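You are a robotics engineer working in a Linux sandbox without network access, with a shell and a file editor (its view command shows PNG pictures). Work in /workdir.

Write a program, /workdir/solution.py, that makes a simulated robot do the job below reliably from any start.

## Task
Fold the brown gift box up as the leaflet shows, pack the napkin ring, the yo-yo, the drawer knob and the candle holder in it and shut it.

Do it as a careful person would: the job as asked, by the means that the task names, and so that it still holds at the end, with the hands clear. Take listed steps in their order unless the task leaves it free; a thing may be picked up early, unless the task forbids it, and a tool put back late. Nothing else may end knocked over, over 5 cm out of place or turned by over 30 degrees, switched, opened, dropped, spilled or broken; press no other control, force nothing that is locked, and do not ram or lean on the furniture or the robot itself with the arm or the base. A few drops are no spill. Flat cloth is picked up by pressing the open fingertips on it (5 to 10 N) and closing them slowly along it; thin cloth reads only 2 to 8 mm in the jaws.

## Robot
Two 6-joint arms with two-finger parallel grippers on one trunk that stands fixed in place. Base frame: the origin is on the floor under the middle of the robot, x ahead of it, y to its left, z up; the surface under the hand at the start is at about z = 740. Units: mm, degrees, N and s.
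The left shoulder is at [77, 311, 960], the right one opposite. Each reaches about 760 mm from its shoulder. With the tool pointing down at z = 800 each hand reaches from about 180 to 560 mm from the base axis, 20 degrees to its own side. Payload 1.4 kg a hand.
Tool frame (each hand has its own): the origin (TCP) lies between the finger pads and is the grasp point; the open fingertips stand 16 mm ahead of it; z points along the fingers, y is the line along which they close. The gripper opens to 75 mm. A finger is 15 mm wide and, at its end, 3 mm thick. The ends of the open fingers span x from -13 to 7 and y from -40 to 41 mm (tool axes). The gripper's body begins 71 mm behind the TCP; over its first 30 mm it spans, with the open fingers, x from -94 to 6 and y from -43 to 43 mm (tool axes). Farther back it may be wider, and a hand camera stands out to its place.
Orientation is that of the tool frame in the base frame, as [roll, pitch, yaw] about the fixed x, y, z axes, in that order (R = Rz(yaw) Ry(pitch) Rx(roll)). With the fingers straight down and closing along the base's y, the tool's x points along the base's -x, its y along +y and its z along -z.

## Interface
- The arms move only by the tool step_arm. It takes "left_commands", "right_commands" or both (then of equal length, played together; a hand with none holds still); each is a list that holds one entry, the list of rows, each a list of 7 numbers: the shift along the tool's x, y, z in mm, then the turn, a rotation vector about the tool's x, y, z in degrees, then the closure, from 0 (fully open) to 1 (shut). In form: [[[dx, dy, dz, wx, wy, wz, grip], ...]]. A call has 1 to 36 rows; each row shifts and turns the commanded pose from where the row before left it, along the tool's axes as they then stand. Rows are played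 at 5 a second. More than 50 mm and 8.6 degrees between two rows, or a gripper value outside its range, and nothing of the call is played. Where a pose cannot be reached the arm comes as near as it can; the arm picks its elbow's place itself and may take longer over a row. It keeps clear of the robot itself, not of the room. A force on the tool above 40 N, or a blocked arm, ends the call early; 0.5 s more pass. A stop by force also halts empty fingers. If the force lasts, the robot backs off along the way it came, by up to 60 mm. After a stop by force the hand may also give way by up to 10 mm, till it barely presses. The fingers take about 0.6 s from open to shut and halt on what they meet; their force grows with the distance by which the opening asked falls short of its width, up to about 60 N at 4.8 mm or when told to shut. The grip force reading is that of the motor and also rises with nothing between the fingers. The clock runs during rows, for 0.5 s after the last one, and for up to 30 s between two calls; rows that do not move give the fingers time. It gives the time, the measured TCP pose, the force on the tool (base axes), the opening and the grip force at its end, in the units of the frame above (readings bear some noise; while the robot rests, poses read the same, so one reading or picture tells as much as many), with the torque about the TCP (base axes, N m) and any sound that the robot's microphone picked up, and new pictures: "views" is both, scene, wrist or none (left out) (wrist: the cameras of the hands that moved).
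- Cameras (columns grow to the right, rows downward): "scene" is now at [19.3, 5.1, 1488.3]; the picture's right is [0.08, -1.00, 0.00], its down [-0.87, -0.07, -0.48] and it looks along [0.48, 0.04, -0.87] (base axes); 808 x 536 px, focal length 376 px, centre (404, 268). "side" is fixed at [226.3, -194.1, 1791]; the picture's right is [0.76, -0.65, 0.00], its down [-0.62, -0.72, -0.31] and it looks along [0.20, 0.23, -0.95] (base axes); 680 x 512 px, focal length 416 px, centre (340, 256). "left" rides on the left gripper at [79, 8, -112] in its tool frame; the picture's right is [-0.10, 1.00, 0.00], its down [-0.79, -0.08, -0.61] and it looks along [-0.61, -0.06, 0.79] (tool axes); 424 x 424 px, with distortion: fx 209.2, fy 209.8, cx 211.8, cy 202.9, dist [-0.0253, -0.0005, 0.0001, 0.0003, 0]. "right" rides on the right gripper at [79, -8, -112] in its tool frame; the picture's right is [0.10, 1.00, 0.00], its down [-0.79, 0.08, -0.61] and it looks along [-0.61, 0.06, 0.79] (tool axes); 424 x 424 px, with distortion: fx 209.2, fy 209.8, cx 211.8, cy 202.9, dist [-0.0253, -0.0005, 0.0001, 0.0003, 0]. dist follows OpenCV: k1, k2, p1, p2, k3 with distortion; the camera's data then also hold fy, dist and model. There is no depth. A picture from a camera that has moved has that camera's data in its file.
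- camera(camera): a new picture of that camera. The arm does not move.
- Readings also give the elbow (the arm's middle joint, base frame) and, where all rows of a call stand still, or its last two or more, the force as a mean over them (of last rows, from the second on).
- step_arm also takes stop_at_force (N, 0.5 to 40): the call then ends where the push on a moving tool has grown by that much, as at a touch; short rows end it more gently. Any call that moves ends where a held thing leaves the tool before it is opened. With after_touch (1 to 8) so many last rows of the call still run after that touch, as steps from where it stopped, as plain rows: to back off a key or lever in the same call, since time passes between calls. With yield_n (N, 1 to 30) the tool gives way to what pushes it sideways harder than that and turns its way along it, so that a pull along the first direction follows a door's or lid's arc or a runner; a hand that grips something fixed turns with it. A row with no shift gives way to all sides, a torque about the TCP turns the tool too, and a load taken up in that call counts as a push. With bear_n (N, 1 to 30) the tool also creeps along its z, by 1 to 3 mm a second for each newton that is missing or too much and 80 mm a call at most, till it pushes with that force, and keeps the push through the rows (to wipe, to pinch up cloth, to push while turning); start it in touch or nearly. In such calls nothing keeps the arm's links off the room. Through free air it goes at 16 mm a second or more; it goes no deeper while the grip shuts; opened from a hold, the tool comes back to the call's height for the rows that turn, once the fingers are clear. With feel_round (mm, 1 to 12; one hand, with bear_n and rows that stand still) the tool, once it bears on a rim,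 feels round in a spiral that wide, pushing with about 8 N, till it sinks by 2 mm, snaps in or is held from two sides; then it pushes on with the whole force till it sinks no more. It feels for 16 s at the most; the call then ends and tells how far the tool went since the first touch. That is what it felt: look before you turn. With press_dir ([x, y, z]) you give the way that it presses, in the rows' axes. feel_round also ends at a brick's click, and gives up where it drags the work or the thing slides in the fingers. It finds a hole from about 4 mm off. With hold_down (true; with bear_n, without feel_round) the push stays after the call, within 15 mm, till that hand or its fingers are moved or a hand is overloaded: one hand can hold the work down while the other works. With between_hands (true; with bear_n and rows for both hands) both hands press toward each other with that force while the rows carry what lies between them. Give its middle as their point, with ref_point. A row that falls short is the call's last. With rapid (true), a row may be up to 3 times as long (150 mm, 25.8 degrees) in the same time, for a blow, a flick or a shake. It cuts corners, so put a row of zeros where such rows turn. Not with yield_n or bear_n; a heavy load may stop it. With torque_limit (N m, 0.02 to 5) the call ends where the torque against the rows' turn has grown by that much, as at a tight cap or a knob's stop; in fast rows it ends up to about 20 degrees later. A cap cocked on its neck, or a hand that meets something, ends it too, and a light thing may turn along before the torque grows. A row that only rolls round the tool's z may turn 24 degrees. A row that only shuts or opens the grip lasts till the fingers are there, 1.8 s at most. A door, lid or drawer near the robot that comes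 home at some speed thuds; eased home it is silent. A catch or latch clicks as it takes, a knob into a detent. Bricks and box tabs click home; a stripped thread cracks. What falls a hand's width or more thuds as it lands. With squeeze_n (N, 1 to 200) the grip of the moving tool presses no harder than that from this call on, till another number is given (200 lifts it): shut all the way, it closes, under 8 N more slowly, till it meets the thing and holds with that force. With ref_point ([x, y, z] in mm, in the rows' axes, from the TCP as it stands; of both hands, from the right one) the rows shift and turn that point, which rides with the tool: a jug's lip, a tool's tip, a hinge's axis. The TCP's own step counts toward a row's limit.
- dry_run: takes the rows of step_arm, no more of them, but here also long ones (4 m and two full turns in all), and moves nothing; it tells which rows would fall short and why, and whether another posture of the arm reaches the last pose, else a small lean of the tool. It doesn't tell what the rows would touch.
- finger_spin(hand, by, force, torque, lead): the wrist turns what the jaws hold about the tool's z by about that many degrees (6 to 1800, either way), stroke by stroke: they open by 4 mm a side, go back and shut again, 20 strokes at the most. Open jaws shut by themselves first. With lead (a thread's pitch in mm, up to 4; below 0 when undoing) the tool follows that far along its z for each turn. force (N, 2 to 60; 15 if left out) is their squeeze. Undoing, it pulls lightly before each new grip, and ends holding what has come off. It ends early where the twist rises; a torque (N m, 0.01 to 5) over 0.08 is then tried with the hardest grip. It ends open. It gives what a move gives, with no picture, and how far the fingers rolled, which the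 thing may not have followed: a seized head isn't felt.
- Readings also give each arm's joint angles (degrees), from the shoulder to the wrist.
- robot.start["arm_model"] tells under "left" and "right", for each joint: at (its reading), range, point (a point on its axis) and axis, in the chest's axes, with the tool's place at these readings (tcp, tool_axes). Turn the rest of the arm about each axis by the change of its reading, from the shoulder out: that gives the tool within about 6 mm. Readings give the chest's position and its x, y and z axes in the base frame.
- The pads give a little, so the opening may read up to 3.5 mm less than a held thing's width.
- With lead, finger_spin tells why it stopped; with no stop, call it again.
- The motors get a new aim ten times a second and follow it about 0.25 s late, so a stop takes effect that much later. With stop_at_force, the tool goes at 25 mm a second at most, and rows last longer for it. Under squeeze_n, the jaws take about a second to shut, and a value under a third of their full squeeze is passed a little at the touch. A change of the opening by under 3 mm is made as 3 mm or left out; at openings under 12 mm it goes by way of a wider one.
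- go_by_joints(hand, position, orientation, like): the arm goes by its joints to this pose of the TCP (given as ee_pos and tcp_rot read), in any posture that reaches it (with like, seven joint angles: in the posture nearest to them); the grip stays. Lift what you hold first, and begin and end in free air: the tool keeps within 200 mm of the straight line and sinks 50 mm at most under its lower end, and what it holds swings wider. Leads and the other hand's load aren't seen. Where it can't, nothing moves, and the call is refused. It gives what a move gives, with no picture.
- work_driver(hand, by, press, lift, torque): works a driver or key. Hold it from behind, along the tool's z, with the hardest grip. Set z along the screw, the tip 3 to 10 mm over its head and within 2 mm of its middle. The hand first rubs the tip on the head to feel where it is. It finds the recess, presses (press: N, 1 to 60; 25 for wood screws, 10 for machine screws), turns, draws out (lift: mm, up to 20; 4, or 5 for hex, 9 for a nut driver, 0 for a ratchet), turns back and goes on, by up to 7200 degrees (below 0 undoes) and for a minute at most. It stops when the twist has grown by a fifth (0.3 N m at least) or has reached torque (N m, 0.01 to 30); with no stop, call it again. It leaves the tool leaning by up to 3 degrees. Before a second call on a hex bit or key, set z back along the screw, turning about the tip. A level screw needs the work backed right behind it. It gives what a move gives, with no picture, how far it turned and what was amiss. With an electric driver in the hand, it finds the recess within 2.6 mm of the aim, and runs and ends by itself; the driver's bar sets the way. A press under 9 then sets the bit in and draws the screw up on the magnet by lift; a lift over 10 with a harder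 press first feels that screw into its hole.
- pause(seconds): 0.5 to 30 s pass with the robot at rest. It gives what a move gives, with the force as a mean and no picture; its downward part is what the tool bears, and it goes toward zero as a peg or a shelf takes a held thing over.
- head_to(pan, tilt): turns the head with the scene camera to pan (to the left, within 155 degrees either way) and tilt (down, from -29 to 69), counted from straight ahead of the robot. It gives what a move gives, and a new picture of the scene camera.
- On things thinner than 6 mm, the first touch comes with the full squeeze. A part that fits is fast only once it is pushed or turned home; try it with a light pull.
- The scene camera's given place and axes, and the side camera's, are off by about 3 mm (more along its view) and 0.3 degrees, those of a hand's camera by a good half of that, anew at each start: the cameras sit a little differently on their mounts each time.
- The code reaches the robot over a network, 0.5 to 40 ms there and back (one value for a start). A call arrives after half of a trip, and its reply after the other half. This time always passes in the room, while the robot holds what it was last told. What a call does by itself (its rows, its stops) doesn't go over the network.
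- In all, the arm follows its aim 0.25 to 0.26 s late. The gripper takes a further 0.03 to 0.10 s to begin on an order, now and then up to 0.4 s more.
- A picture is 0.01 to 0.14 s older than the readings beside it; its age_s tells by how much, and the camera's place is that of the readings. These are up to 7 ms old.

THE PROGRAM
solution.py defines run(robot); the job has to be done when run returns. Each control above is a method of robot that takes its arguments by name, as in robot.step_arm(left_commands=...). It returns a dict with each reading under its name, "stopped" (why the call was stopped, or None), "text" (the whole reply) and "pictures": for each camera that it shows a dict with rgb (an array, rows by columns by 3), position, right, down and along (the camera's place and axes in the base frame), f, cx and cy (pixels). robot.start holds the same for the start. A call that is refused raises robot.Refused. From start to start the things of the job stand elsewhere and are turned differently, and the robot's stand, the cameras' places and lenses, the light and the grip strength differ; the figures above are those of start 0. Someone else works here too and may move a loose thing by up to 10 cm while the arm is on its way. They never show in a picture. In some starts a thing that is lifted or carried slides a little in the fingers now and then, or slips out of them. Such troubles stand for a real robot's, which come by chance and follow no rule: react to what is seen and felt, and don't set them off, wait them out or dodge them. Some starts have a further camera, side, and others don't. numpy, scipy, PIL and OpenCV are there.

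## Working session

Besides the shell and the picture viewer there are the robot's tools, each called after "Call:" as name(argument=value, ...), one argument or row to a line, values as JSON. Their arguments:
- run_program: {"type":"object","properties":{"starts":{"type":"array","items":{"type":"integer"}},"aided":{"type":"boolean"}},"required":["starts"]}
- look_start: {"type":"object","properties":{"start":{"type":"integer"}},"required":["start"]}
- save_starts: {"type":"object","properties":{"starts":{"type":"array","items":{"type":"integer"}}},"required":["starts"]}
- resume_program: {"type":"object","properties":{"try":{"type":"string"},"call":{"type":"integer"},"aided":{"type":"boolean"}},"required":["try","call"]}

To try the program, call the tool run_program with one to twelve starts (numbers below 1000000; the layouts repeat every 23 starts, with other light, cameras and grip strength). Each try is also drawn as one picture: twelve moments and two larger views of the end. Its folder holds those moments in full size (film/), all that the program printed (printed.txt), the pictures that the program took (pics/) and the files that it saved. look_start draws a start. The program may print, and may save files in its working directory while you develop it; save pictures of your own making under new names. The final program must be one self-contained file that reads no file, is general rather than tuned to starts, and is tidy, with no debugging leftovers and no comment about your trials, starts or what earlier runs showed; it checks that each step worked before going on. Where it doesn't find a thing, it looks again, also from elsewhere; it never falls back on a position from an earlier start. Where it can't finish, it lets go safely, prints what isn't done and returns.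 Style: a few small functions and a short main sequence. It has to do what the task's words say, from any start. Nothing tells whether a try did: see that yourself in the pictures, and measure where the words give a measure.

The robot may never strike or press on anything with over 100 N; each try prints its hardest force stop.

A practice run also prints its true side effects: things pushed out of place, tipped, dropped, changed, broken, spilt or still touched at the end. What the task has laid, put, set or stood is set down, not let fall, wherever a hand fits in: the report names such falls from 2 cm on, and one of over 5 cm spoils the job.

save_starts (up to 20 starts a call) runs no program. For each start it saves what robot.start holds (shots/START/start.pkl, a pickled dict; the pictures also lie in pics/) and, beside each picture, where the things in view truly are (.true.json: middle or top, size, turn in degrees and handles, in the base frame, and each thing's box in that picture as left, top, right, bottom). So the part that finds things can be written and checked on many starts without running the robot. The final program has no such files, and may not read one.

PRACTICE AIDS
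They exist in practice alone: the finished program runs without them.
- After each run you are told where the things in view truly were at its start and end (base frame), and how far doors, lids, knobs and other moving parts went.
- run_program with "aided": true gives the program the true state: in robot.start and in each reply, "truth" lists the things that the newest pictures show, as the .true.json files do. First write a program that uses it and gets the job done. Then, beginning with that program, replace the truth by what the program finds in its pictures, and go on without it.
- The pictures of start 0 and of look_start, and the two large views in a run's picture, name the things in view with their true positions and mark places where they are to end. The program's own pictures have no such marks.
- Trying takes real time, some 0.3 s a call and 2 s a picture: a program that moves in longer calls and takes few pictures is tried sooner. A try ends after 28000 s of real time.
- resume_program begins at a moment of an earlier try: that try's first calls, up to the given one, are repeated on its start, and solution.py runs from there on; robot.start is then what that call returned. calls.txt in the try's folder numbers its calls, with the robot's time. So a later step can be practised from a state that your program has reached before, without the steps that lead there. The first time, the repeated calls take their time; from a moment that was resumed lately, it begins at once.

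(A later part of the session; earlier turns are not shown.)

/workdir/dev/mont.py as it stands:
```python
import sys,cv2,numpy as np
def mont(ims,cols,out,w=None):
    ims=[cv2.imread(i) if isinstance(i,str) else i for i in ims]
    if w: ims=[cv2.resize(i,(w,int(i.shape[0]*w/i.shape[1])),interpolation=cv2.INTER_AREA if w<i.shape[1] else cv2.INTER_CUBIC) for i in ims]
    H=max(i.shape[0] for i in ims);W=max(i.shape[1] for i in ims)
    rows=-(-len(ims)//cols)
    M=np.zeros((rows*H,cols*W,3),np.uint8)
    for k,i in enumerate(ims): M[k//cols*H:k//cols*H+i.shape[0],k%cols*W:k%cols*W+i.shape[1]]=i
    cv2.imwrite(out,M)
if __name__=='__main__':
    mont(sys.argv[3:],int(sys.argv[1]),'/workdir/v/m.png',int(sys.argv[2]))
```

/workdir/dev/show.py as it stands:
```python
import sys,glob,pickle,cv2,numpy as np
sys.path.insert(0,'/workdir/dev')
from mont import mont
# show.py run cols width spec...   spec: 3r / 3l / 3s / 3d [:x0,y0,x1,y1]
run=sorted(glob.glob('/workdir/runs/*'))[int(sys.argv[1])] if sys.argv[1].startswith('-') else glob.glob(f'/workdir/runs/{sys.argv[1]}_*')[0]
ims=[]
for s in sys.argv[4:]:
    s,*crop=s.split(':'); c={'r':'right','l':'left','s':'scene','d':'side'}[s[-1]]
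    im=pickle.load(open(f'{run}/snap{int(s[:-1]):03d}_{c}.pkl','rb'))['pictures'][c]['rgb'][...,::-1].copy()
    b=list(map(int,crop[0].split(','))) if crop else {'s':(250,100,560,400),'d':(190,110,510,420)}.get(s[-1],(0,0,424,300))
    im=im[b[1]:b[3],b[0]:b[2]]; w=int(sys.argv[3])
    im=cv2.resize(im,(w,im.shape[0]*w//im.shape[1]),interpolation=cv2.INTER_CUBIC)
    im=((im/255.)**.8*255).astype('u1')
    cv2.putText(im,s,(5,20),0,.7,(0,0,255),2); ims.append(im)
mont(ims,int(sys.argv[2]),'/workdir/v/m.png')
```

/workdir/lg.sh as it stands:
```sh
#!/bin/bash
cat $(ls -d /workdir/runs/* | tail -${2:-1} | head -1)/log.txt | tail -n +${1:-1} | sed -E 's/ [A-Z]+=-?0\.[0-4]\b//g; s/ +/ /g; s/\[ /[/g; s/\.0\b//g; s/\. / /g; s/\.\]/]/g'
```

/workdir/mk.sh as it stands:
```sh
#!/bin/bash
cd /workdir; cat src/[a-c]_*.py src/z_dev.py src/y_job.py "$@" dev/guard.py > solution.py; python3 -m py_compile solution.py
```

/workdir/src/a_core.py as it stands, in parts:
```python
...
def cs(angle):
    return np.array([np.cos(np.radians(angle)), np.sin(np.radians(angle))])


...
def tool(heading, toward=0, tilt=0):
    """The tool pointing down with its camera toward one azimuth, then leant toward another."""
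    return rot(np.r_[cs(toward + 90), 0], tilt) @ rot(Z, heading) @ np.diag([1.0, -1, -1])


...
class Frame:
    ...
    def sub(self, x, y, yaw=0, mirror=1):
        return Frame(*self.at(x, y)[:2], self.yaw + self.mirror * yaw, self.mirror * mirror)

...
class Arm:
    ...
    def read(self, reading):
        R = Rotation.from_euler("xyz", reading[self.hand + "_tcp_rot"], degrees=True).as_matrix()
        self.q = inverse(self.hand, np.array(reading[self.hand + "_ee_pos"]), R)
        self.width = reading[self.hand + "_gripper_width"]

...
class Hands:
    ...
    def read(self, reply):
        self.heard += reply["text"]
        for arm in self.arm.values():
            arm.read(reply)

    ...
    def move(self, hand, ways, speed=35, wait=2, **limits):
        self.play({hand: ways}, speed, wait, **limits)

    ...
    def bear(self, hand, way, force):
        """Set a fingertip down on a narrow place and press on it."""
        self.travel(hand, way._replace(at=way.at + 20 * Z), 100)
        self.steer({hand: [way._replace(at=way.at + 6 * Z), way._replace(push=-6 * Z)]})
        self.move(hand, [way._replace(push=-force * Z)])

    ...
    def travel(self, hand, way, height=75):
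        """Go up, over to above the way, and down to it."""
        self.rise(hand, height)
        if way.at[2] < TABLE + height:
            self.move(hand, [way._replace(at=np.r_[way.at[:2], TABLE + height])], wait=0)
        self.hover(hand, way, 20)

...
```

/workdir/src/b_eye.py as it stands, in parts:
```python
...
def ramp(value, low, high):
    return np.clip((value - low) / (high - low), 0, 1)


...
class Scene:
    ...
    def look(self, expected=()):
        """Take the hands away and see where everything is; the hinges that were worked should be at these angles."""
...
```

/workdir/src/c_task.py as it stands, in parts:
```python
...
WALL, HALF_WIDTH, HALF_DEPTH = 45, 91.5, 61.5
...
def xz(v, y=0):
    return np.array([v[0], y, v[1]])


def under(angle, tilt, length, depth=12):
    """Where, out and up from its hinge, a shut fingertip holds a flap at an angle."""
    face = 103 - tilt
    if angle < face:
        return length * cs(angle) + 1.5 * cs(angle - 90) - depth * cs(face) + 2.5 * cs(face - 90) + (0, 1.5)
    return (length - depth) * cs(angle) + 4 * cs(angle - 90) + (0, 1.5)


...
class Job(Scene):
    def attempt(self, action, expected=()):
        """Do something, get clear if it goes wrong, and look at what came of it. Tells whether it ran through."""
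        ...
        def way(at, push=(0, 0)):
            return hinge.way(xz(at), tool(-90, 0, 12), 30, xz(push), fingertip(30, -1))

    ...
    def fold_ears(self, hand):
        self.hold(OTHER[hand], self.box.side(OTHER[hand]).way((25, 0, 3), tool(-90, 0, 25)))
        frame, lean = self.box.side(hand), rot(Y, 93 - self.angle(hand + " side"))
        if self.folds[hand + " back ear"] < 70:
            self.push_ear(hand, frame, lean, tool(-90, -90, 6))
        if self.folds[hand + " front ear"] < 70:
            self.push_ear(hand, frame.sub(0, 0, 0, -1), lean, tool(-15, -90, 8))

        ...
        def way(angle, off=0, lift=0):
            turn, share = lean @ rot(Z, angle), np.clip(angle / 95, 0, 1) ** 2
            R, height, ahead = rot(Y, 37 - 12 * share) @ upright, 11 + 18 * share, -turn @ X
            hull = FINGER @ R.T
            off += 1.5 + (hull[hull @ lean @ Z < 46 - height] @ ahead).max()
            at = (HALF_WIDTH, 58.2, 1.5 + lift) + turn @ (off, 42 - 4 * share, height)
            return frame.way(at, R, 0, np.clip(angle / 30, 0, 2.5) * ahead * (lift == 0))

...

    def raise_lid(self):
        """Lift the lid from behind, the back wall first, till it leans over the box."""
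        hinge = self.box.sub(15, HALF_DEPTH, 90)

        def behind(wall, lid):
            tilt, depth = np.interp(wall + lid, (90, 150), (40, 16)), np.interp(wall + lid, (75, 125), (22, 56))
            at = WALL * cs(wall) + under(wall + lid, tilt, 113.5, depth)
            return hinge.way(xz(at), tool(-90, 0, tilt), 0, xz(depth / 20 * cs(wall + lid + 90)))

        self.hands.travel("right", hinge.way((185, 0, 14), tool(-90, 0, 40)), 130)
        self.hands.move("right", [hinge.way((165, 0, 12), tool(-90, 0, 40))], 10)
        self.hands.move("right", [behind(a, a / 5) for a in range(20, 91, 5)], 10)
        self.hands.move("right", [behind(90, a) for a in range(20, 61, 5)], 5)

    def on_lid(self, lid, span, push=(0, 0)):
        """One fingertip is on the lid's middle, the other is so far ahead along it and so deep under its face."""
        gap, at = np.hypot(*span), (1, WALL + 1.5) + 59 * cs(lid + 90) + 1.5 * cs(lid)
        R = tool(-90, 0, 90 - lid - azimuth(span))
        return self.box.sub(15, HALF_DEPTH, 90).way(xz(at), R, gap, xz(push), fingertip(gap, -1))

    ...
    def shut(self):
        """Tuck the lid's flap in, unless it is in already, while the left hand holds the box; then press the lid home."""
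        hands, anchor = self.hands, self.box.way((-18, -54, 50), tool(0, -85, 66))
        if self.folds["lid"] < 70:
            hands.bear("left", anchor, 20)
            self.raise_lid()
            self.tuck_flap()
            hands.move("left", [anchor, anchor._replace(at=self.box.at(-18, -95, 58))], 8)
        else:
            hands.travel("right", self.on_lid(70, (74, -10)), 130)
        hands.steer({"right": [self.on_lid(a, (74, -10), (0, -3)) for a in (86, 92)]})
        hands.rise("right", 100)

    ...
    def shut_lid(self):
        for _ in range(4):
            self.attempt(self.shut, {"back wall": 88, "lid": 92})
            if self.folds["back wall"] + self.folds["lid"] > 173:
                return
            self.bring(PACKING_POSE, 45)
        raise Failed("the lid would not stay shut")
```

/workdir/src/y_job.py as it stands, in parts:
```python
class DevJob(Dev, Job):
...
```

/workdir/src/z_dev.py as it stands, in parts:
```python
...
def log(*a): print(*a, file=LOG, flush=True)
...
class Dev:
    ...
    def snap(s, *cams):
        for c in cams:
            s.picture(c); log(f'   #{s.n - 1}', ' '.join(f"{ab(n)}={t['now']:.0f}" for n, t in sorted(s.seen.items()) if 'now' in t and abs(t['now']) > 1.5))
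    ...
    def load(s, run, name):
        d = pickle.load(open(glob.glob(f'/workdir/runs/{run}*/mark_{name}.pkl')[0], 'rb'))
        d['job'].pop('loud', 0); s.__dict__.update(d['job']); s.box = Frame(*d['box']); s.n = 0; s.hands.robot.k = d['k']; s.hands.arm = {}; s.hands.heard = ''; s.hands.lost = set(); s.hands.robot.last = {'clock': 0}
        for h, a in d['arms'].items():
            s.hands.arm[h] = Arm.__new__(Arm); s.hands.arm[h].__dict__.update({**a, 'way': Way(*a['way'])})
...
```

```bash
cd /workdir && grep -h -E "tuck_flap|steer.* r e" runs/09[56]*/log.txt | cut -c1-100 | tail -12; python3 - <<'EOF'
p='src/c_task.py'; s=open(p).read()
old=s[s.index("    def raise_lid(self"):s.index("    def on_lid(self")]
new='''    def raise_lid(self):
        """Lift the lid from behind till it leans over the box, pushing low so that the back wall keeps ahead of it."""
        hinge = self.box.sub(15, HALF_DEPTH, 90)

        def behind(slope):
            wall = min(0.68 * slope, 90)
            tilt, depth = np.interp(slope, (100, 150), (40, 16)), np.interp(slope, (66, 78, 105, 150), (22, 72, 72, 56))
            at = WALL * cs(wall) + under(slope, tilt, 113.5, depth)
            return hinge.way(xz(at), tool(-90, 0, tilt), 0, xz(min(depth / 20, 2.8) * cs(slope + 90)))

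        self.hands.travel("right", hinge.way((185, 0, 14), tool(-90, 0, 40)), 130)
        self.hands.move("right", [hinge.way((165, 0, 12), tool(-90, 0, 40))], 10)
        self.hands.move("right", [behind(slope) for slope in range(24, 79, 6)], 8)
        self.hands.move("right", [behind(slope) for slope in range(84, 109, 6)], 6)
        self.hands.move("right", [behind(slope) for slope in range(114, 127, 6)], 6)
        self.hands.move("right", [behind(slope) for slope in range(132, 151, 6)], 6)

'''
s=s.replace(old,new)
s=s.replace('''            hands.bear("left", anchor, 20)
''','''            hands.bear("left", anchor, 20)
            hands.move("left", [anchor._replace(push=self.box.R @ (0, 2.5, -20))])
''')
open(p,'w').write(s)
EOF
cat > dev/f2.py <<'EOF'
def run(robot):
    j = DevJob(robot); H = j.hands; j.load('102_start18', 'c631'); H.quiet = False
    j.film = {'raise_lid': ('right', 'scene'), 'tuck_flap': ('scene',)}
    j.loud = ('shut',); j.shut_lid()
EOF
./mk.sh dev/f2.py
```

```text
1160 r tuck_flap<shut [14. 13. 78.] e [-1. -0. -2.] F [2. 2. 1.] w62.0 
   steer 5 r e [-2. -2. -1.] push [ 1.  6. -0.]
1171 r tuck_flap<shut [18. 10. 50.] e [ 3.  5. -8.] F [-3. -3.  0.] w74.2 
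   steer 7 r e [-0. -0.  1.] push [ 1.  1. -0.]
   steer 5 r e [-1.  0. -3.] push [-0.  2. -4.]
   steer 8 r e [-2.  2. -4.] push [ 0.  0. -0.]
   steer 5 r e [-1.  1. -0.] push [ 0.  1. -4.]
1067 r tuck_flap<shut [12. 14. 78.] e [-3. -0. -2.] F [3. 4. 1.] w71.0 
1070 r tuck_flap<shut [12. 13. 78.] e [-3. -1. -2.] F [2. 2. 1.] w61.4 
   steer 16 r e [-3. -2. -1.] push [ 2.  7. -0.]
1091 r tuck_flap<shut [17. 12. 54.] e [ 2.  8. -4.] F [-2. -3.  4.] w74.7 
   steer 7 r e [-0. -1.  1.] push [ 1.  1. -1.]
```

Call:
resume_program(
  try="102_start18",
  call=631,
  aided=true,
)

```text
start 18: the program ran to its end; ended at 1441 s after 197 calls; force stops 0; side effects: none; picture: runs/104_start18/film.png
truly, at the start (base frame, mm): brown gift box middle [424.0, -158.0, 741.0], turned -120.0 degrees; napkin ring middle [210.0, 73.0, 754.0], turned 123.0 degrees; brown gift box inside top [425.0, -159.0, 743.0], turned -120.0 degrees; yo-yo middle [400.0, 191.0, 754.0], turned 92.0 degrees; drawer knob middle [363.0, -372.0, 753.0], turned 76.0 degrees; candle holder middle [297.0, 33.0, 753.0], turned 59.0 degrees; brown gift box left front ear middle [405.0, -16.0, 741.0], turned to -0.0 degrees (shut 90.0, open 0.0); brown gift box right front ear middle [292.0, -214.0, 741.0], turned to -0.0 degrees (shut 90.0, open 0.0); brown gift box wall top middle [328.0, -103.0, 741.0], turned to -0.0 degrees (shut 90.0, open 0.0); brown gift box inner wall middle [306.0, -90.0, 741.0], turned to 0.0 degrees (shut 90.0, open 0.0); brown gift box front wall middle [350.0, -116.0, 741.0], turned to -0.0 degrees (shut 90.0, open 0.0); brown gift box right side middle [367.0, -257.0, 741.0], turned to 0.0 degrees (shut 90.0, open 0.0); brown gift box left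 side middle [480.0, -59.0, 741.0], turned to 0.0 degrees (shut 90.0, open 0.0); brown gift box right back ear middle [440.0, -298.0, 741.0], turned to 0.0 degrees (shut 90.0, open 0.0); brown gift box back wall middle [497.0, -200.0, 741.0], turned to -0.0 degrees (shut 90.0, open 0.0); brown gift box left back ear middle [553.0, -100.0, 741.0], turned to 0.0 degrees (shut 90.0, open 0.0)
truly, at the end (base frame, mm): brown gift box middle [350.0, -9.0, 741.0], turned 178.0 degrees; napkin ring middle [349.0, 21.0, 757.0], turned 62.0 degrees; brown gift box inside top [350.0, -11.0, 743.0], turned 178.0 degrees; yo-yo middle [305.0, 6.0, 757.0], turned 120.0 degrees; drawer knob middle [393.0, 13.0, 756.0], turned 14.0 degrees; candle holder middle [373.0, -29.0, 756.0], turned 8.0 degrees; brown gift box lid flap middle [347.0, -113.0, 890.0], turned to 40.7 degrees (shut 90.0, open 0.0); brown gift box lid middle [347.0, -117.0, 819.0], turned to 55.7 degrees (shut 90.0, open 0.0); brown gift box right lid wing middle [263.0, -99.0, 823.0], turned to 98.8 degrees (shut 90.0, open 0.0); box leaflet middle [637.0, 353.0, 873.0], turned -75.0 degrees; brown gift box left lid wing middle [432.0, -104.0, 823.0], turned to 98.0 degrees (shut 90.0, open 0.0); brown gift box back wall middle [348.0, -91.0, 752.0], turned to 27.7 degrees (shut 90.0, open 0.0); brown gift box wall top middle [352.0, 49.0, 787.0], turned to 82.3 degrees (shut 90.0, open 0.0); brown gift box front wall middle [352.0, 53.0, 764.0], turned to 89.4 degrees (shut 90.0, open 0.0); brown gift box inner wall middle [352.0, 46.0, 765.0], turned to 96.7 degrees (shut 90.0, open 0.0); brown gift box right back ear middle [282.0, -59.0, 764.0], turned to 103.3 degrees (shut 90.0, open 0.0)
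truly, parts that move: brown gift box left front ear turns from 90 (shut) to 0 (open) degrees: -0 at the start, -0 to -0 on the way, -0 at the end; brown gift box right front ear turns from 90 (shut) to 0 (open) degrees: -0 at the start, -0 to 90 on the way, 89.9 at the end; brown gift box wall top turns from 90 (shut) to 0 (open) degrees: -0 at the start, -0 to 82.3 on the way, 82.3 at the end; brown gift box inner wall turns from 90 (shut) to 0 (open) degrees: 0 at the start, 0 to 96.9 on the way, 96.7 at the end; brown gift box front wall turns from 90 (shut) to 0 (open) degrees: -0 at the start, -0 to 89.5 on the way, 89.4 at the end; brown gift box right side turns from 90 (shut) to 0 (open) degrees: 0 at the start, 0 to 88.9 on the way, 88.6 at the end; brown gift box left side turns from 90 (shut) to 0 (open) degrees: 0 at the start, 0 to 88.8 on the way, 88.7 at the end; brown gift box right back ear turns from 90 (shut) to 0 (open) degrees: 0 at the start, 0 to 172 on the way, 103.3 at the end
```

```bash
cd /workdir && ./lg.sh | sed -E 's/ (IW|LS|RS|RFE|WT|FW|LFE)=[0-9]+//g'
```

```text
0s c631 shut
 steer 5 l e [-1 -1 -7] push [-1 1 -2]
1182 l bear<shut [-21 -55 45] e [-3 -1 -5] F [-2 1 16] w0 
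1183 l shut<act [-20 -54 45] e [-2 0 -5] F [-1 -1 16] w0 
1189 r raise_lid<shut [19 228 11] e [4 1 -1] F [-2 1 -2] w0 
 #0 F=52 LW=98 RW=99
 #1 F=52 LW=98 RW=99
1196 r raise_lid<shut [19 101 77] e [4 -0 -0] F [-0 2 3] w0 
 #2 BW=18 F=51 LW=98 LID=78 RBE=89 RW=99
 #3 BW=18 F=51 LW=98 LID=78 RBE=89 RW=99
1199 r raise_lid<shut [15 65 90] e [-0 0 4] F [1 4 0] w0 
 #4 BW=42 F=51 LW=98 LID=76 RBE=98 RW=99
 #5 BW=42 F=51 LW=98 LID=76 RBE=98 RW=99
1201 r raise_lid<shut [15 45 91] e [0 6 3] F [2 7 6] w0 
 #6 BW=56 F=51 LW=98 LID=72 RBE=140 RW=99
 #7 BW=56 F=51 LW=98 LID=72 RBE=140 RW=99
1204 r raise_lid<shut [15 15 76] e [0 2 -3] F [2 3 1] w0 
 #8 BW=71 F=51 LW=108 LID=81 RBE=161 RW=111
 #9 BW=71 F=51 LW=108 LID=81 RBE=161 RW=111
1207 r tuck_flap<shut [16 19 76] e [1 5 -3] F [2 4 0] w71.5 
 #10 F=51 LW=107 LID=77 RW=109
1210 r tuck_flap<shut [16 21 77] e [1 7 -3] F [2 1 1] w61.8 
 #11 F=66 LW=106 LID=86 RBE=162 RW=108
 steer 13 r e [-0 2 0] push [-0 2 -1]
1228 r tuck_flap<shut [18 14 55] e [3 10 -3] F [-3 -2 3] w74.5 
 #12 F=52 LID=112 RBE=171 RW=106
1232 l shut<act [-21 -95 58] e [-3 -0 0] F [0 2 -2] w0 
 steer 7 r e [-6 -11 5] push [2 2 -8]
 #13 [349 13 180] (2.1 1.2 -0.1) BW=52/54 LID=115/115 RBE=87/172 RW=93/111 []
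1250s c691 shut
 steer 5 r e [-0 1 4] push [0 -1 -5]
 #14 [349 -3 179] (2.3 0.4 0) BW=25/28 LID=57/54 F=50/41 RBE=86/103 []
1270s c702 shut
 steer 5 l e [-1 -2 -7] push [-2 1 -2]
1284 l bear<shut [-20 -55 45] e [-2 -1 -5] F [-2 0 16] w0 
1285 l shut<act [-19 -54 45] e [-1 0 -5] F [-2 -1 14] w0 
1292 r raise_lid<shut [18 227 10] e [3 1 -2] F [-2 2 -2] w0 
 #15 BW=28 LBE=103 LID=54 RBE=103
 #16 BW=28 LBE=103 LID=54 RBE=103
1298 r raise_lid<shut [19 96 81] e [4 -5 4] F [0 2 2] w0 
 #17 BW=32 F=41 LW=98 LID=65 RBE=103 RW=99
 #18 BW=32 F=41 LW=98 LID=65 RBE=103 RW=99
1301 r raise_lid<shut [14 61 90] e [-1 -4 3] F [0 3 -0] w0 
 #19 BW=45 F=41 LW=98 LID=75 RBE=107 RW=99
 #20 BW=45 F=41 LW=98 LID=75 RBE=107 RW=99
1304 r raise_lid<shut [14 40 90] e [-1 1 2] F [3 6 3] w0 
 #21 BW=60 F=41 LW=98 LID=70 RBE=150 RW=99
 #22 BW=60 F=41 LW=98 LID=70 RBE=150 RW=99
1306 r raise_lid<shut [16 14 74] e [1 1 -4] F [2 3 1] w0 
 #23 BW=63 F=41 LID=90 RBE=166 RW=105
 #24 BW=63 F=41 LID=90 RBE=166 RW=105
1309 r tuck_flap<shut [15 17 77] e [0 3 -3] F [2 3 1] w71.5 
 #25 F=42 LID=96 RBE=165 RW=104
1313 r tuck_flap<shut [16 24 74] e [1 10 -6] F [2 3 1] w61.6 
 #26 F=58 LID=100 RBE=165 RW=104
 steer 16 r e [-0 3 -1] push [0 2 -1]
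1333 r tuck_flap<shut [18 15 54] e [3 10 -5] F [-2 -1 1] w74.8 
 #27 F=52 LID=115 RBE=172 RW=103
1337 l shut<act [-20 -96 56] e [-2 -1 -2] F [0 1 -2] w0 
 steer 7 r e [-9 -13 6] push [3 3 -6]
 #28 [353 -3 179] (2.3 0.9 -0.2) BW=24/28 LID=59/55 F=54/41 RBE=86/103 []
1355s c765 shut
 steer 5 l e [-1 -1 -7] push [-2 0 -2]
1369 l bear<shut [-22 -54 46] e [-4 0 -4] F [-1 0 17] w0 
1370 l shut<act [-20 -53 46] e [-2 1 -4] F [-1 1 16] w0 
1377 r raise_lid<shut [19 228 12] e [4 1 0] F [-1 1 -2] w0 
 #29 BW=28 LBE=103 LID=56 RBE=103
 #30 BW=28 LBE=103 LID=56 RBE=103
1383 r raise_lid<shut [17 96 79] e [2 -5 2] F [-0 1 1] w0 
 #31 BW=32 F=41 LW=98 LID=65 RBE=103 RW=99
 #32 BW=32 F=41 LW=98 LID=65 RBE=103 RW=99
1386 r raise_lid<shut [15 61 90] e [-0 -4 4] F [1 1 -1] w0 
 #33 BW=44 F=41 LW=98 LID=75 RBE=108 RW=99
 #34 BW=44 F=41 LW=98 LID=75 RBE=108 RW=99
1388 r raise_lid<shut [14 41 90] e [-1 2 2] F [2 5 4] w0 
 #35 BW=59 F=41 LW=98 LID=71 RBE=148 RW=99
 #36 BW=59 F=41 LW=98 LID=71 RBE=148 RW=99
1391 r raise_lid<shut [16 14 74] e [1 -0 -4] F [2 3 1] w0 
 #37 BW=62 F=41 LID=92 RBE=166 RW=105
 #38 BW=62 F=41 LID=92 RBE=166 RW=105
1394 r tuck_flap<shut [16 16 78] e [1 2 -2] F [3 3 0] w71.2 
 #39 F=42 LID=95 RBE=165 RW=104
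1398 r tuck_flap<shut [16 24 74] e [1 10 -6] F [3 3 1] w61.4 
 #40 F=57 LID=102 RBE=165 RW=104
 steer 16 r e [0 4 1] push [0 2 -1]
1419 r tuck_flap<shut [18 15 53] e [3 11 -5] F [-3 -2 3] w74.6 
 #41 F=52 LID=116 RBE=172 RW=103
1422 l shut<act [-19 -95 57] e [-1 -0 -1] F [1 0 -2] w0 
 steer 7 r e [-1 -3 5] push [2 4 -6]
 #42 [352 -4 178] (2.4 0.7 0) BW=25/28 LID=58/56 F=57/41 []
FAILED the lid would not stay shut []
```

```bash
cd /workdir && python3 - <<'EOF'
p='src/c_task.py'; s=open(p).read()
old=s[s.index("    def raise_lid(self"):s.index("    def on_lid(self")]
new='''    def raise_lid(self):
        """Lift the lid by its edge, then push it over the box by its middle; a finger that slid would buckle it."""
        hinge = self.box.sub(15, HALF_DEPTH, 90)

        def behind(slope, depth):
            wall, tilt = min(0.68 * slope, 90), np.interp(slope, (110, 150), (40, 16))
            at = WALL * cs(wall) + under(slope, tilt, 113.5, depth)
            return hinge.way(xz(at), tool(-90, 0, tilt), 0, xz(depth / 20 * ramp(slope, 20, 100) * cs(slope + 90)))

        self.hands.travel("right", hinge.way((185, 0, 14), tool(-90, 0, 40)), 130)
        self.hands.move("right", [hinge.way((165, 0, 12), tool(-90, 0, 40))], 10)
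        self.hands.move("right", [behind(slope, 22) for slope in range(24, 79, 6)], 10)
        self.hands.move("right", [behind(slope, 22) for slope in range(84, 115, 6)], 10)
        self.hands.move("right", [behind(slope, 22) for slope in range(108, 35, -6)], 10)
        self.hands.move("right", [behind(slope, 57) for slope in range(36, 79, 6)], 8)
        self.hands.move("right", [behind(slope, 57) for slope in range(84, 109, 6)], 6)
        self.hands.move("right", [behind(slope, 57) for slope in range(114, 127, 6)], 6)
        self.hands.move("right", [behind(slope, 57) for slope in range(132, 151, 6)], 6)

'''
s=s.replace(old,new)
open(p,'w').write(s)
EOF
cat > dev/f2.py <<'EOF'
def run(robot):
    j = DevJob(robot); H = j.hands; j.load('102_start18', 'c631'); H.quiet = False
    j.film = {'raise_lid': ('scene',), 'tuck_flap': ('scene',)}
    j.loud = ('shut',); j.attempt(j.shut, {"back wall": 88, "lid": 92})
EOF
./mk.sh dev/f2.py
```

```text
(no output)
```

Call:
resume_program(
  try="102_start18",
  call=631,
  aided=true,
)

```text
start 18: the program ran to its end; ended at 1265 s after 63 calls; force stops 0; side effects: none; picture: runs/105_start18/film.png
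truly, at the start (base frame, mm): brown gift box middle [424.0, -158.0, 741.0], turned -120.0 degrees; napkin ring middle [210.0, 73.0, 754.0], turned 123.0 degrees; brown gift box inside top [425.0, -159.0, 743.0], turned -120.0 degrees; yo-yo middle [400.0, 191.0, 754.0], turned 92.0 degrees; drawer knob middle [363.0, -372.0, 753.0], turned 76.0 degrees; candle holder middle [297.0, 33.0, 753.0], turned 59.0 degrees; brown gift box left front ear middle [405.0, -16.0, 741.0], turned to -0.0 degrees (shut 90.0, open 0.0); brown gift box right front ear middle [292.0, -214.0, 741.0], turned to -0.0 degrees (shut 90.0, open 0.0); brown gift box wall top middle [328.0, -103.0, 741.0], turned to -0.0 degrees (shut 90.0, open 0.0); brown gift box inner wall middle [306.0, -90.0, 741.0], turned to 0.0 degrees (shut 90.0, open 0.0); brown gift box front wall middle [350.0, -116.0, 741.0], turned to -0.0 degrees (shut 90.0, open 0.0); brown gift box right side middle [367.0, -257.0, 741.0], turned to 0.0 degrees (shut 90.0, open 0.0); brown gift box left side middle [480.0, -59.0, 741.0], turned to 0.0 degrees (shut 90.0, open 0.0); brown gift box right back ear middle [440.0, -298.0, 741.0], turned to 0.0 degrees (shut 90.0, open 0.0); brown gift box back wall middle [497.0, -200.0, 741.0], turned to -0.0 degrees (shut 90.0, open 0.0); brown gift box left back ear middle [553.0, -100.0, 741.0], turned to 0.0 degrees (shut 90.0, open 0.0)
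truly, at the end (base frame, mm): brown gift box middle [341.0, -11.0, 741.0], turned 180.0 degrees; napkin ring middle [328.0, 11.0, 757.0], turned 68.0 degrees; brown gift box inside top [341.0, -12.0, 743.0], turned 180.0 degrees; yo-yo middle [295.0, -22.0, 757.0], turned 137.0 degrees; drawer knob middle [383.0, 8.0, 756.0], turned 15.0 degrees; candle holder middle [368.0, -42.0, 756.0], turned 2.0 degrees; brown gift box lid flap middle [340.0, -205.0, 828.0], turned to 69.7 degrees (shut 90.0, open 0.0); brown gift box lid middle [340.0, -164.0, 778.0], turned to 28.8 degrees (shut 90.0, open 0.0); brown gift box right lid wing middle [255.0, -156.0, 793.0], turned to 98.7 degrees (shut 90.0, open 0.0); brown gift box left lid wing middle [425.0, -157.0, 793.0], turned to 97.9 degrees (shut 90.0, open 0.0); box leaflet middle [637.0, 353.0, 873.0], turned -75.0 degrees; brown gift box back wall middle [340.0, -95.0, 744.0], turned to 5.8 degrees (shut 90.0, open 0.0); brown gift box wall top middle [341.0, 48.0, 787.0], turned to 82.1 degrees (shut 90.0, open 0.0); brown gift box right back ear middle [274.0, -69.0, 764.0], turned to 89.2 degrees (shut 90.0, open 0.0); brown gift box front wall middle [341.0, 51.0, 764.0], turned to 89.4 degrees (shut 90.0, open 0.0); brown gift box left back ear middle [407.0, -74.0, 764.0], turned to 78.5 degrees (shut 90.0, open 0.0)
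truly, parts that move: brown gift box left front ear turns from 90 (shut) to 0 (open) degrees: -0 at the start, -0 to -0 on the way, -0 at the end; brown gift box right front ear turns from 90 (shut) to 0 (open) degrees: -0 at the start, -0 to -0 on the way, -0 at the end; brown gift box wall top turns from 90 (shut) to 0 (open) degrees: -0 at the start, -0 to 82.1 on the way, 82.1 at the end; brown gift box inner wall turns from 90 (shut) to 0 (open) degrees: 0 at the start, 0 to 96.9 on the way, 96.9 at the end; brown gift box front wall turns from 90 (shut) to 0 (open) degrees: -0 at the start, -0 to 89.8 on the way, 89.4 at the end; brown gift box right side turns from 90 (shut) to 0 (open) degrees: 0 at the start, 0 to 88.9 on the way, 88.8 at the end; brown gift box left side turns from 90 (shut) to 0 (open) degrees: 0 at the start, 0 to 88.8 on the way, 88.7 at the end; brown gift box right back ear turns from 90 (shut) to 0 (open) degrees: 0 at the start, 0 to 89.3 on the way, 89.2 at the end
```

```bash
cd /workdir && ./lg.sh | sed -E 's/ (IW|LS|RS|RFE|WT|FW|LFE)=[0-9]+//g'
```

```text
0s c631 shut
 steer 5 l e [1 -2 -7] push [-1 1 -2]
1182 l bear<shut [-20 -54 45] e [-2 -0 -5] F [-2 2 15] w0 
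1183 l shut<act [-18 -53 46] e [-0 1 -4] F [-2 0 15] w0 
1189 r raise_lid<shut [19 228 10] e [4 2 -2] F [-1 2 -2] w0 
 #0 F=52 LBE=74 LW=98 RW=99
1195 r raise_lid<shut [17 115 124] e [2 4 -2] F [0 2 -1] w0 
 #1 BW=18 F=51 LW=98 LID=66 RW=99
1198 r raise_lid<shut [18 38 131] e [3 1 1] F [3 2 0] w0 
 #2 F=62 LW=98 LID=86 RBE=89 RW=99
1204 r raise_lid<shut [17 189 66] e [2 2 1] F [0 2 3] w0 
 #3 F=110 LW=98 LID=22 RW=99
1209 r raise_lid<shut [15 101 97] e [0 -3 5] F [-1 0 -2] w0 
 #4 BW=6 F=70 LW=98 LID=29 RBE=89 RW=99
1212 r raise_lid<shut [18 58 100] e [3 -2 0] F [3 1 -0] w0 
 #5 BW=6 LBE=78 LID=29 RBE=89 RW=99
1214 r raise_lid<shut [15 33 94] e [0 -2 -1] F [4 3 -0] w0 
 #6 BW=6 LBE=78 LID=29 RBE=89 RW=99
1217 r raise_lid<shut [17 14 74] e [2 -0 -4] F [2 3 -1] w0 
 #7 BW=6 LBE=78 LID=29 RBE=89 RW=99
1220 r tuck_flap<shut [14 14 78] e [-1 0 -1] F [3 2 0] w70.9 
 #8 BW=6 LBE=78 LID=29 RBE=89 RW=99
1224 r tuck_flap<shut [19 31 72] e [4 17 -8] F [3 3 1] w61.8 
 #9 BW=6 LBE=78 LID=29 RBE=89 RW=99
 steer 16 r e [-0 10 -0] push [0 2 -1]
1244 r tuck_flap<shut [20 12 46] e [5 8 -12] F [-2 -4 -1] w73.8 
 #10 BW=6 LBE=78 LID=29 RBE=89 RW=99
1248 l shut<act [-21 -95 56] e [-3 -0 -2] F [0 2 -2] w0 
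 steer 6 r e [0 -2 1] push [0 -0 0]
 #11 [342 -5 180] (1.7 1.9 -0.3) BW=-4/6 LID=41/29 F=59/70 []
```

```bash
cd /workdir && cp src/c_task.py /tmp/c_twopass.py && python3 - <<'EOF'
import pickle,glob,re
for d in sorted(glob.glob('runs/09[56]*')+glob.glob('runs/102*')):
    L=open(d+'/log.txt').read(); est=re.findall(r'([LR][BF]E)=(\d+)',L); tr={}
    for f in sorted(glob.glob(d+'/snap*_scene.pkl')):
        t=pickle.load(open(f,'rb')).get('truth') or []; t=t['things'] if isinstance(t,dict) else t
        for x in t:
            if x['name'].endswith('ear') and x['now']>5: tr.setdefault(''.join(w[0] for w in x['name'].split()[3:]).upper(),[]).append(round(x['now']))
    print(d[5:],' '.join(f'{a}={b}' for a,b in est[:6]),{k:(v[0],min(v),v[-1]) for k,v in tr.items() if k[1]=='B'})
p='src/c_task.py'; s=open(p).read(); o=open('/tmp/src_095/c_task.py').read()
cut=lambda s:s[s.index("    def raise_lid(self"):s.index("    def on_lid(self")]
new=cut(o).replace('''        self.hands.move("right", [behind(a, a / 5) for a in range(20, 91, 5)], 10)
        self.hands.move("right", [behind(90, a) for a in range(20, 61, 5)], 5)
''','''        self.hands.move("right", [behind(a, a / 5) for a in range(20, 61, 5)], 10)
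        self.hands.move("right", [behind(a, a / 5) for a in range(65, 76, 5)], 10)
        self.hands.move("right", [behind(a, a / 5) for a in range(80, 91, 5)], 10)
        self.hands.move("right", [behind(90, a) for a in range(20, 36, 5)], 5)
        self.hands.move("right", [behind(90, a) for a in range(40, 61, 5)], 5)
''')
print(new); open(p,'w').write(s.replace(cut(s),new))
EOF
sed -i "s/'102_start18', 'c631'/'102_start16', 'c527'/" dev/f2.py; ./mk.sh dev/f2.py
```

```text
095_start10 LBE=86 LFE=92 RBE=85 RFE=87 {'RBE': (90, 89, 89), 'LBE': (87, 87, 89)}
095_start11 LBE=83 LFE=92 RBE=88 RFE=89 {'RBE': (90, 89, 89), 'LBE': (85, 85, 89)}
095_start12  {}
095_start8 LBE=85 LFE=92 RBE=88 RFE=89 {'RBE': (90, 89, 89), 'LBE': (89, 89, 89)}
096_start12 LBE=87 LFE=91 RBE=88 RFE=89 {'RBE': (90, 89, 89), 'LBE': (82, 82, 89)}
096_start13 LBE=85 LFE=89 RBE=88 RFE=90 {'RBE': (88, 87, 87)}
096_start14 LBE=88 LFE=89 RBE=85 RFE=90 {'RBE': (90, 88, 88)}
096_start15 LBE=85 LFE=88 RBE=88 RFE=86 {'RBE': (91, 89, 89), 'LBE': (84, 84, 89)}
102_start16 LBE=89 LFE=87 RBE=93 RFE=87 {'RBE': (90, 89, 89), 'LBE': (82, 82, 89)}
102_start17 LBE=85 LFE=92 RBE=87 RFE=91 {'RBE': (89, 88, 89), 'LBE': (85, 85, 89)}
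102_start18 LBE=66 LFE=89 RBE=89 RFE=86 {'RBE': (90, 89, 89), 'LBE': (73, 73, 73)}
102_start19 LBE=82 LFE=92 RBE=85 RFE=90 {'RBE': (91, 89, 89), 'LBE': (89, 89, 89)}Traceback (most recent call last):
  File "<stdin>", line 11, in <module>
  File "<stdin>", line 10, in <lambda>
ValueError: substring not found
```

Call:
resume_program(
  try="102_start16",
  call=527,
  aided=true,
)

```text
start 16: the program ran to its end; ended at 1095 s after 63 calls; force stops 0; side effects: none; picture: runs/106_start16/film.png
truly, at the start (base frame, mm): brown gift box middle [463.0, 74.0, 741.0], turned -118.0 degrees; napkin ring middle [412.0, 336.0, 754.0], turned 176.0 degrees; brown gift box inside top [465.0, 73.0, 743.0], turned -118.0 degrees; yo-yo middle [466.0, 410.0, 754.0], turned -169.0 degrees; drawer knob middle [401.0, -128.0, 753.0], turned 152.0 degrees; candle holder middle [386.0, -265.0, 753.0], turned -126.0 degrees; brown gift box right front ear middle [333.0, 15.0, 741.0], turned to -0.0 degrees (shut 90.0, open 0.0); brown gift box left front ear middle [441.0, 216.0, 741.0], turned to -0.0 degrees (shut 90.0, open 0.0); brown gift box inner wall middle [344.0, 138.0, 741.0], turned to 0.0 degrees (shut 90.0, open 0.0); brown gift box right side middle [410.0, -26.0, 741.0], turned to 0.0 degrees (shut 90.0, open 0.0); brown gift box wall top middle [366.0, 126.0, 741.0], turned to -0.0 degrees (shut 90.0, open 0.0); brown gift box front wall middle [389.0, 114.0, 741.0], turned to -0.0 degrees (shut 90.0, open 0.0); brown gift box left side middle [517.0, 175.0, 741.0], turned to 0.0 degrees (shut 90.0, open 0.0); brown gift box right back ear middle [483.0, -66.0, 741.0], turned to 0.0 degrees (shut 90.0, open 0.0); brown gift box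 left back ear middle [591.0, 135.0, 741.0], turned to 0.0 degrees (shut 90.0, open 0.0); brown gift box back wall middle [538.0, 35.0, 741.0], turned to -0.0 degrees (shut 90.0, open 0.0)
truly, at the end (base frame, mm): brown gift box middle [339.0, 0.0, 741.0], turned -179.0 degrees; napkin ring middle [329.0, 16.0, 757.0], turned 123.0 degrees; brown gift box inside top [339.0, -2.0, 743.0], turned -179.0 degrees; yo-yo middle [290.0, -22.0, 757.0], turned -123.0 degrees; drawer knob middle [381.0, 24.0, 756.0], turned 90.0 degrees; candle holder middle [365.0, -28.0, 756.0], turned -179.0 degrees; brown gift box back wall middle [340.0, -63.0, 764.0], turned to 87.1 degrees (shut 90.0, open 0.0); brown gift box right back ear middle [274.0, -60.0, 764.0], turned to 89.3 degrees (shut 90.0, open 0.0); brown gift box wall top middle [339.0, 58.0, 787.0], turned to 83.8 degrees (shut 90.0, open 0.0); brown gift box front wall middle [339.0, 61.0, 764.0], turned to 89.4 degrees (shut 90.0, open 0.0); brown gift box left back ear middle [407.0, -58.0, 764.0], turned to 89.3 degrees (shut 90.0, open 0.0); brown gift box right front ear middle [275.0, 57.0, 765.0], turned to 89.6 degrees (shut 90.0, open 0.0); brown gift box inner wall middle [339.0, 54.0, 765.0], turned to 95.2 degrees (shut 90.0, open 0.0); brown gift box lid flap middle [339.0, 50.0, 771.0], turned to 87.7 degrees (shut 90.0, open 0.0); brown gift box left front ear middle [402.0, 59.0, 765.0], turned to 89.6 degrees (shut 90.0, open 0.0); brown gift box lid middle [340.0, -8.0, 788.0], turned to 91.7 degrees (shut 90.0, open 0.0)
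truly, parts that move: brown gift box right front ear turns from 90 (shut) to 0 (open) degrees: -0 at the start, -16.6 to 160.7 on the way, 89.6 at the end; brown gift box left front ear turns from 90 (shut) to 0 (open) degrees: -0 at the start, -9.1 to 160.8 on the way, 89.6 at the end; brown gift box inner wall turns from 90 (shut) to 0 (open) degrees: 0 at the start, 0 to 109.4 on the way, 95.2 at the end; brown gift box right side turns from 90 (shut) to 0 (open) degrees: 0 at the start, -0.1 to 142.1 on the way, 89 at the end; brown gift box wall top turns from 90 (shut) to 0 (open) degrees: -0 at the start, -0 to 83.8 on the way, 83.8 at the end; brown gift box front wall turns from 90 (shut) to 0 (open) degrees: -0 at the start, -0 to 90.6 on the way, 89.4 at the end; brown gift box left side turns from 90 (shut) to 0 (open) degrees: 0 at the start, -0.1 to 138.9 on the way, 88.9 at the end; brown gift box right back ear turns from 90 (shut) to 0 (open) degrees: 0 at the start, -16.6 to 169 on the way, 89.3 at the end
```

```bash
cd /workdir && ./lg.sh | sed -E 's/ (IW|LS|RS|RFE|WT|FW|LFE)=[0-9]+//g'
```

```text
0s c527 shut
 steer 5 l e [-1 -0 -7] push [-2 -0 -2]
1012 l bear<shut [-20 -51 47] e [-2 3 -3] F [-1 -0 16] w0 
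1014 l shut<act [-20 -51 46] e [-2 3 -4] F [1 -1 16] w0 
1020 r raise_lid<shut [18 228 9] e [3 1 -3] F [-3 2 -2] w0 
 #0 F=60 LW=98 RW=99
1026 r raise_lid<shut [15 112 123] e [-0 1 -3] F [0 2 -1] w0 
 #1 F=59 LW=98 LID=9 RW=99
1029 r raise_lid<shut [14 40 125] e [-1 2 -5] F [3 4 0] w0 
 #2 F=59 LW=98 LID=16 RW=99
1035 r raise_lid<shut [17 185 63] e [2 -3 -2] F [0 -1 1] w0 
 #3 F=59 LW=98 LID=3 RW=99
1040 r raise_lid<shut [15 102 93] e [0 -2 1] F [1 2 -1] w0 
 #4 BW=67 F=59 LW=98 LID=4 RW=99
1043 r raise_lid<shut [16 59 97] e [1 -1 -3] F [2 2 1] w0 
 #5 BW=90 F=59 LID=7 RBE=90 RW=99
1045 r raise_lid<shut [14 38 89] e [-1 3 -6] F [3 4 2] w0 
 #6 BW=91 F=59 LID=29 RBE=90 RW=99
1048 r raise_lid<shut [14 20 73] e [-1 6 -5] F [3 3 2] w0 
 #7 BW=91 F=59 LID=56 RBE=90 RW=99
1051 r tuck_flap<shut [11 16 77] e [-4 3 -3] F [2 4 1] w70.6 
 #8 F=59 LW=98 LID=54 RW=99
1054 r tuck_flap<shut [12 15 76] e [-3 1 -3] F [3 1 2] w62 
 #9 BW=83 F=82 LW=98 LID=66 RW=99
 steer 16 r e [-4 -1 -1] push [3 6 -0]
1075 r tuck_flap<shut [16 11 52] e [1 6 -6] F [-3 -2 2] w74.2 
 #10 BW=86 F=92 LID=85 RW=98
1079 l shut<act [-18 -93 57] e [-0 2 -1] F [1 2 -2] w0 
 steer 6 r e [-0 -0 0] push [1 0 1]
 #11 [338 -4 180] (0.7 -1 -0) BW=88/87 LID=92/92 F=65/88 []
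```

```bash
cd /workdir && python3 - <<'EOF'
p='src/c_task.py'; s=open(p).read()
cut=lambda s:s[s.index("    def raise_lid(self"):s.index("    def on_lid(self")]
new='''    def raise_lid(self):
        """Lift the lid from behind, the back wall first, till it leans over the box."""
        hinge = self.box.sub(15, HALF_DEPTH, 90)

        def behind(wall, lid):
            tilt, depth = np.interp(wall + lid, (90, 150), (40, 16)), np.interp(wall + lid, (75, 125), (22, 56))
            at = WALL * cs(wall) + under(wall + lid, tilt, 113.5, depth)
            return hinge.way(xz(at), tool(-90, 0, tilt), 0, xz(depth / 20 * cs(wall + lid + 90)))

        self.hands.travel("right", hinge.way((185, 0, 14), tool(-90, 0, 40)), 130)
        self.hands.move("right", [hinge.way((165, 0, 12), tool(-90, 0, 40))], 10)
        self.hands.move("right", [behind(a, a / 5) for a in range(20, 91, 5)], 10)
        self.hands.move("right", [behind(90, a) for a in range(20, 61, 5)], 5)

'''
s=s.replace(cut(s),new).replace('''            hands.move("left", [anchor._replace(push=self.box.R @ (0, 2.5, -20))])
''','')
open(p,'w').write(s)
EOF
cat > dev/f2.py <<'EOF'
def run(robot):
    j = DevJob(robot); H = j.hands; j.load('102_start18', 'c228'); H.quiet = False
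    move = H.move
    def split(hand, ways, *a, **k):
        if len(ways) < 15: return move(hand, ways, *a, **k)
        for part in (ways[:6], ways[6:10], ways[10:13], ways[13:15], ways[15:17], ways[17:]):
            move(hand, part, *a, **k); j.snap(hand)
    H.move = split; j.folds['left front ear'] = 86
    j.fold_ears('left'); j.folds['left front ear'] = 0; j.look({'left side': 70, 'left back ear': 86})
EOF
./mk.sh dev/f2.py
```

```text
(no output)
```

Call:
resume_program(
  try="102_start18",
  call=228,
  aided=true,
)

```text
start 18: the program ran to its end; ended at 431 s after 24 calls; force stops 0; side effects: none; picture: runs/107_start18/film.png
truly, at the start (base frame, mm): brown gift box middle [424.0, -158.0, 741.0], turned -120.0 degrees; napkin ring middle [210.0, 73.0, 754.0], turned 123.0 degrees; brown gift box inside top [425.0, -159.0, 743.0], turned -120.0 degrees; yo-yo middle [400.0, 191.0, 754.0], turned 92.0 degrees; drawer knob middle [363.0, -372.0, 753.0], turned 76.0 degrees; candle holder middle [297.0, 33.0, 753.0], turned 59.0 degrees; brown gift box left front ear middle [405.0, -16.0, 741.0], turned to -0.0 degrees (shut 90.0, open 0.0); brown gift box right front ear middle [292.0, -214.0, 741.0], turned to -0.0 degrees (shut 90.0, open 0.0); brown gift box wall top middle [328.0, -103.0, 741.0], turned to -0.0 degrees (shut 90.0, open 0.0); brown gift box inner wall middle [306.0, -90.0, 741.0], turned to 0.0 degrees (shut 90.0, open 0.0); brown gift box front wall middle [350.0, -116.0, 741.0], turned to -0.0 degrees (shut 90.0, open 0.0); brown gift box right side middle [367.0, -257.0, 741.0], turned to 0.0 degrees (shut 90.0, open 0.0); brown gift box left side middle [480.0, -59.0, 741.0], turned to 0.0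 degrees (shut 90.0, open 0.0); brown gift box right back ear middle [440.0, -298.0, 741.0], turned to 0.0 degrees (shut 90.0, open 0.0); brown gift box back wall middle [497.0, -200.0, 741.0], turned to -0.0 degrees (shut 90.0, open 0.0); brown gift box left back ear middle [553.0, -100.0, 741.0], turned to 0.0 degrees (shut 90.0, open 0.0)
truly, at the end (base frame, mm): brown gift box middle [379.0, -103.0, 741.0], turned -97.0 degrees; napkin ring middle [210.0, 73.0, 754.0], turned 123.0 degrees; brown gift box inside top [381.0, -103.0, 743.0], turned -97.0 degrees; yo-yo middle [426.0, 279.0, 754.0], turned 92.0 degrees; drawer knob middle [433.0, -446.0, 753.0], turned 77.0 degrees; candle holder middle [345.0, 280.0, 753.0], turned 58.0 degrees; brown gift box right side middle [367.0, -198.0, 764.0], turned to 79.0 degrees (shut 90.0, open 0.0); brown gift box right front ear middle [281.0, -187.0, 764.0], turned to -0.8 degrees (shut 90.0, open 0.0); brown gift box right back ear middle [450.0, -209.0, 763.0], turned to -0.7 degrees (shut 90.0, open 0.0); box leaflet middle [637.0, 353.0, 873.0], turned -75.0 degrees; brown gift box right lid wing middle [531.0, -227.0, 742.0], turned to 1.3 degrees (shut 90.0, open 0.0); brown gift box front wall middle [296.0, -92.0, 742.0], turned to 0.1 degrees (shut 90.0, open 0.0); brown gift box wall top middle [270.0, -89.0, 742.0], turned to -0.0 degrees (shut 90.0, open 0.0); brown gift box inner wall middle [245.0, -85.0, 742.0], turned to -0.0 degrees (shut 90.0, open 0.0); brown gift box back wall middle [463.0, -114.0, 741.0], turned to 0.0 degrees (shut 90.0, open 0.0); brown gift box lid middle [541.0, -124.0, 742.0], turned to 0.0 degrees (shut 90.0, open 0.0)
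truly, parts that move: brown gift box left front ear turns from 90 (shut) to 0 (open) degrees: -0 at the start, -15.8 to 0.2 on the way, -2.5 at the end; brown gift box right front ear turns from 90 (shut) to 0 (open) degrees: -0 at the start, -8.9 to 0.3 on the way, -0.8 at the end; brown gift box wall top turns from 90 (shut) to 0 (open) degrees: -0 at the start, -0 to -0 on the way, -0 at the end; brown gift box inner wall turns from 90 (shut) to 0 (open) degrees: 0 at the start, 0 to 0 on the way, -0 at the end; brown gift box front wall turns from 90 (shut) to 0 (open) degrees: -0 at the start, -0 to 1.6 on the way, 0.1 at the end; brown gift box right side turns from 90 (shut) to 0 (open) degrees: 0 at the start, -0.1 to 138.8 on the way, 79 at the end; brown gift box left side turns from 90 (shut) to 0 (open) degrees: 0 at the start, -0.1 to 141.9 on the way, 77.2 at the end; brown gift box right back ear turns from 90 (shut) to 0 (open) degrees: 0 at the start, -8.9 to 0.4 on the way, -0.7 at the end
```

```bash
cd /workdir && ./lg.sh | sed -E 's/ (IW|RS|RFE|WT|FW|LFE)=[0-9]+//g'; python3 dev/show.py -1 3 420 0l 1l 2l 3l 4l 5l
```

```text
392 r split<travel [30 -5 71] e [5 -5 -4] F [1 -2 -1] w0 
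394 r split<hover [25 -4 18] e [0 -4 -5] F [-0 0 1] w0 
395 r split<hover [26 -4 18] e [1 -4 -5] F [-1 0 -2] w0 
 hover error r [1 -4 -5]
398 r split<touch [24 -6 3] e [-1 -6 2] F [2 2 22] w0 
 height r -2.2
401 l split<travel [-126 87 72] e [-1 -2 -3] F [-0 -4 0] w0 
403 l split<hover [-123 84 9] e [2 -5 -1] F [-0 -1 2] w0 
404 l split<hover [-127 88 8] e [-1 -2 -2] F [-1 -4 1] w0 
407 l split<push_ear [-79 97 19] e [0 -0 2] F [-1 0 -0] w0 
 #0 LBE=32 LS=84
410 l split<push_ear [-60 72 18] e [2 -9 -10] F [1 6 -2] w0 
 #1 LBE=87 LS=87
412 l split<push_ear [-60 52 28] e [-1 -10 -9] F [2 5 -0] w0 
 #2 LBE=124 LS=84
413 l split<push_ear [-64 42 29] e [-5 -9 -9] F [2 6 0] w0 
 #3 LBE=140 LFE=-2 LS=84
415 l split<push_ear [-69 29 28] e [-6 -9 -9] F [2 4 -0] w0 
 #4 LBE=154 LFE=-2 LS=84
417 l split<push_ear [-83 17 26] e [-11 -10 -9] F [2 4 -0] w0 
 #5 LBE=170 LFE=-2 LS=74
421 l split<push_ear [-61 80 76] e [0 0 -6] F [0 0 -2] w0 
425 l split<withdraw [-505 -140 178] e [0 -2 -2] F [0 -0 -1] w0 
428 r split<rise [25 3 76] e [-0 3 1] F [0 1 -2] w0 
431 r split<withdraw [329 -26 179] e [2 -0 -1] F [-0 0 -1] w0 
 #6 [379 -99 262] (0.8 0.2 -0.7) LS=78 LBE=66 [DK CH Y]
```

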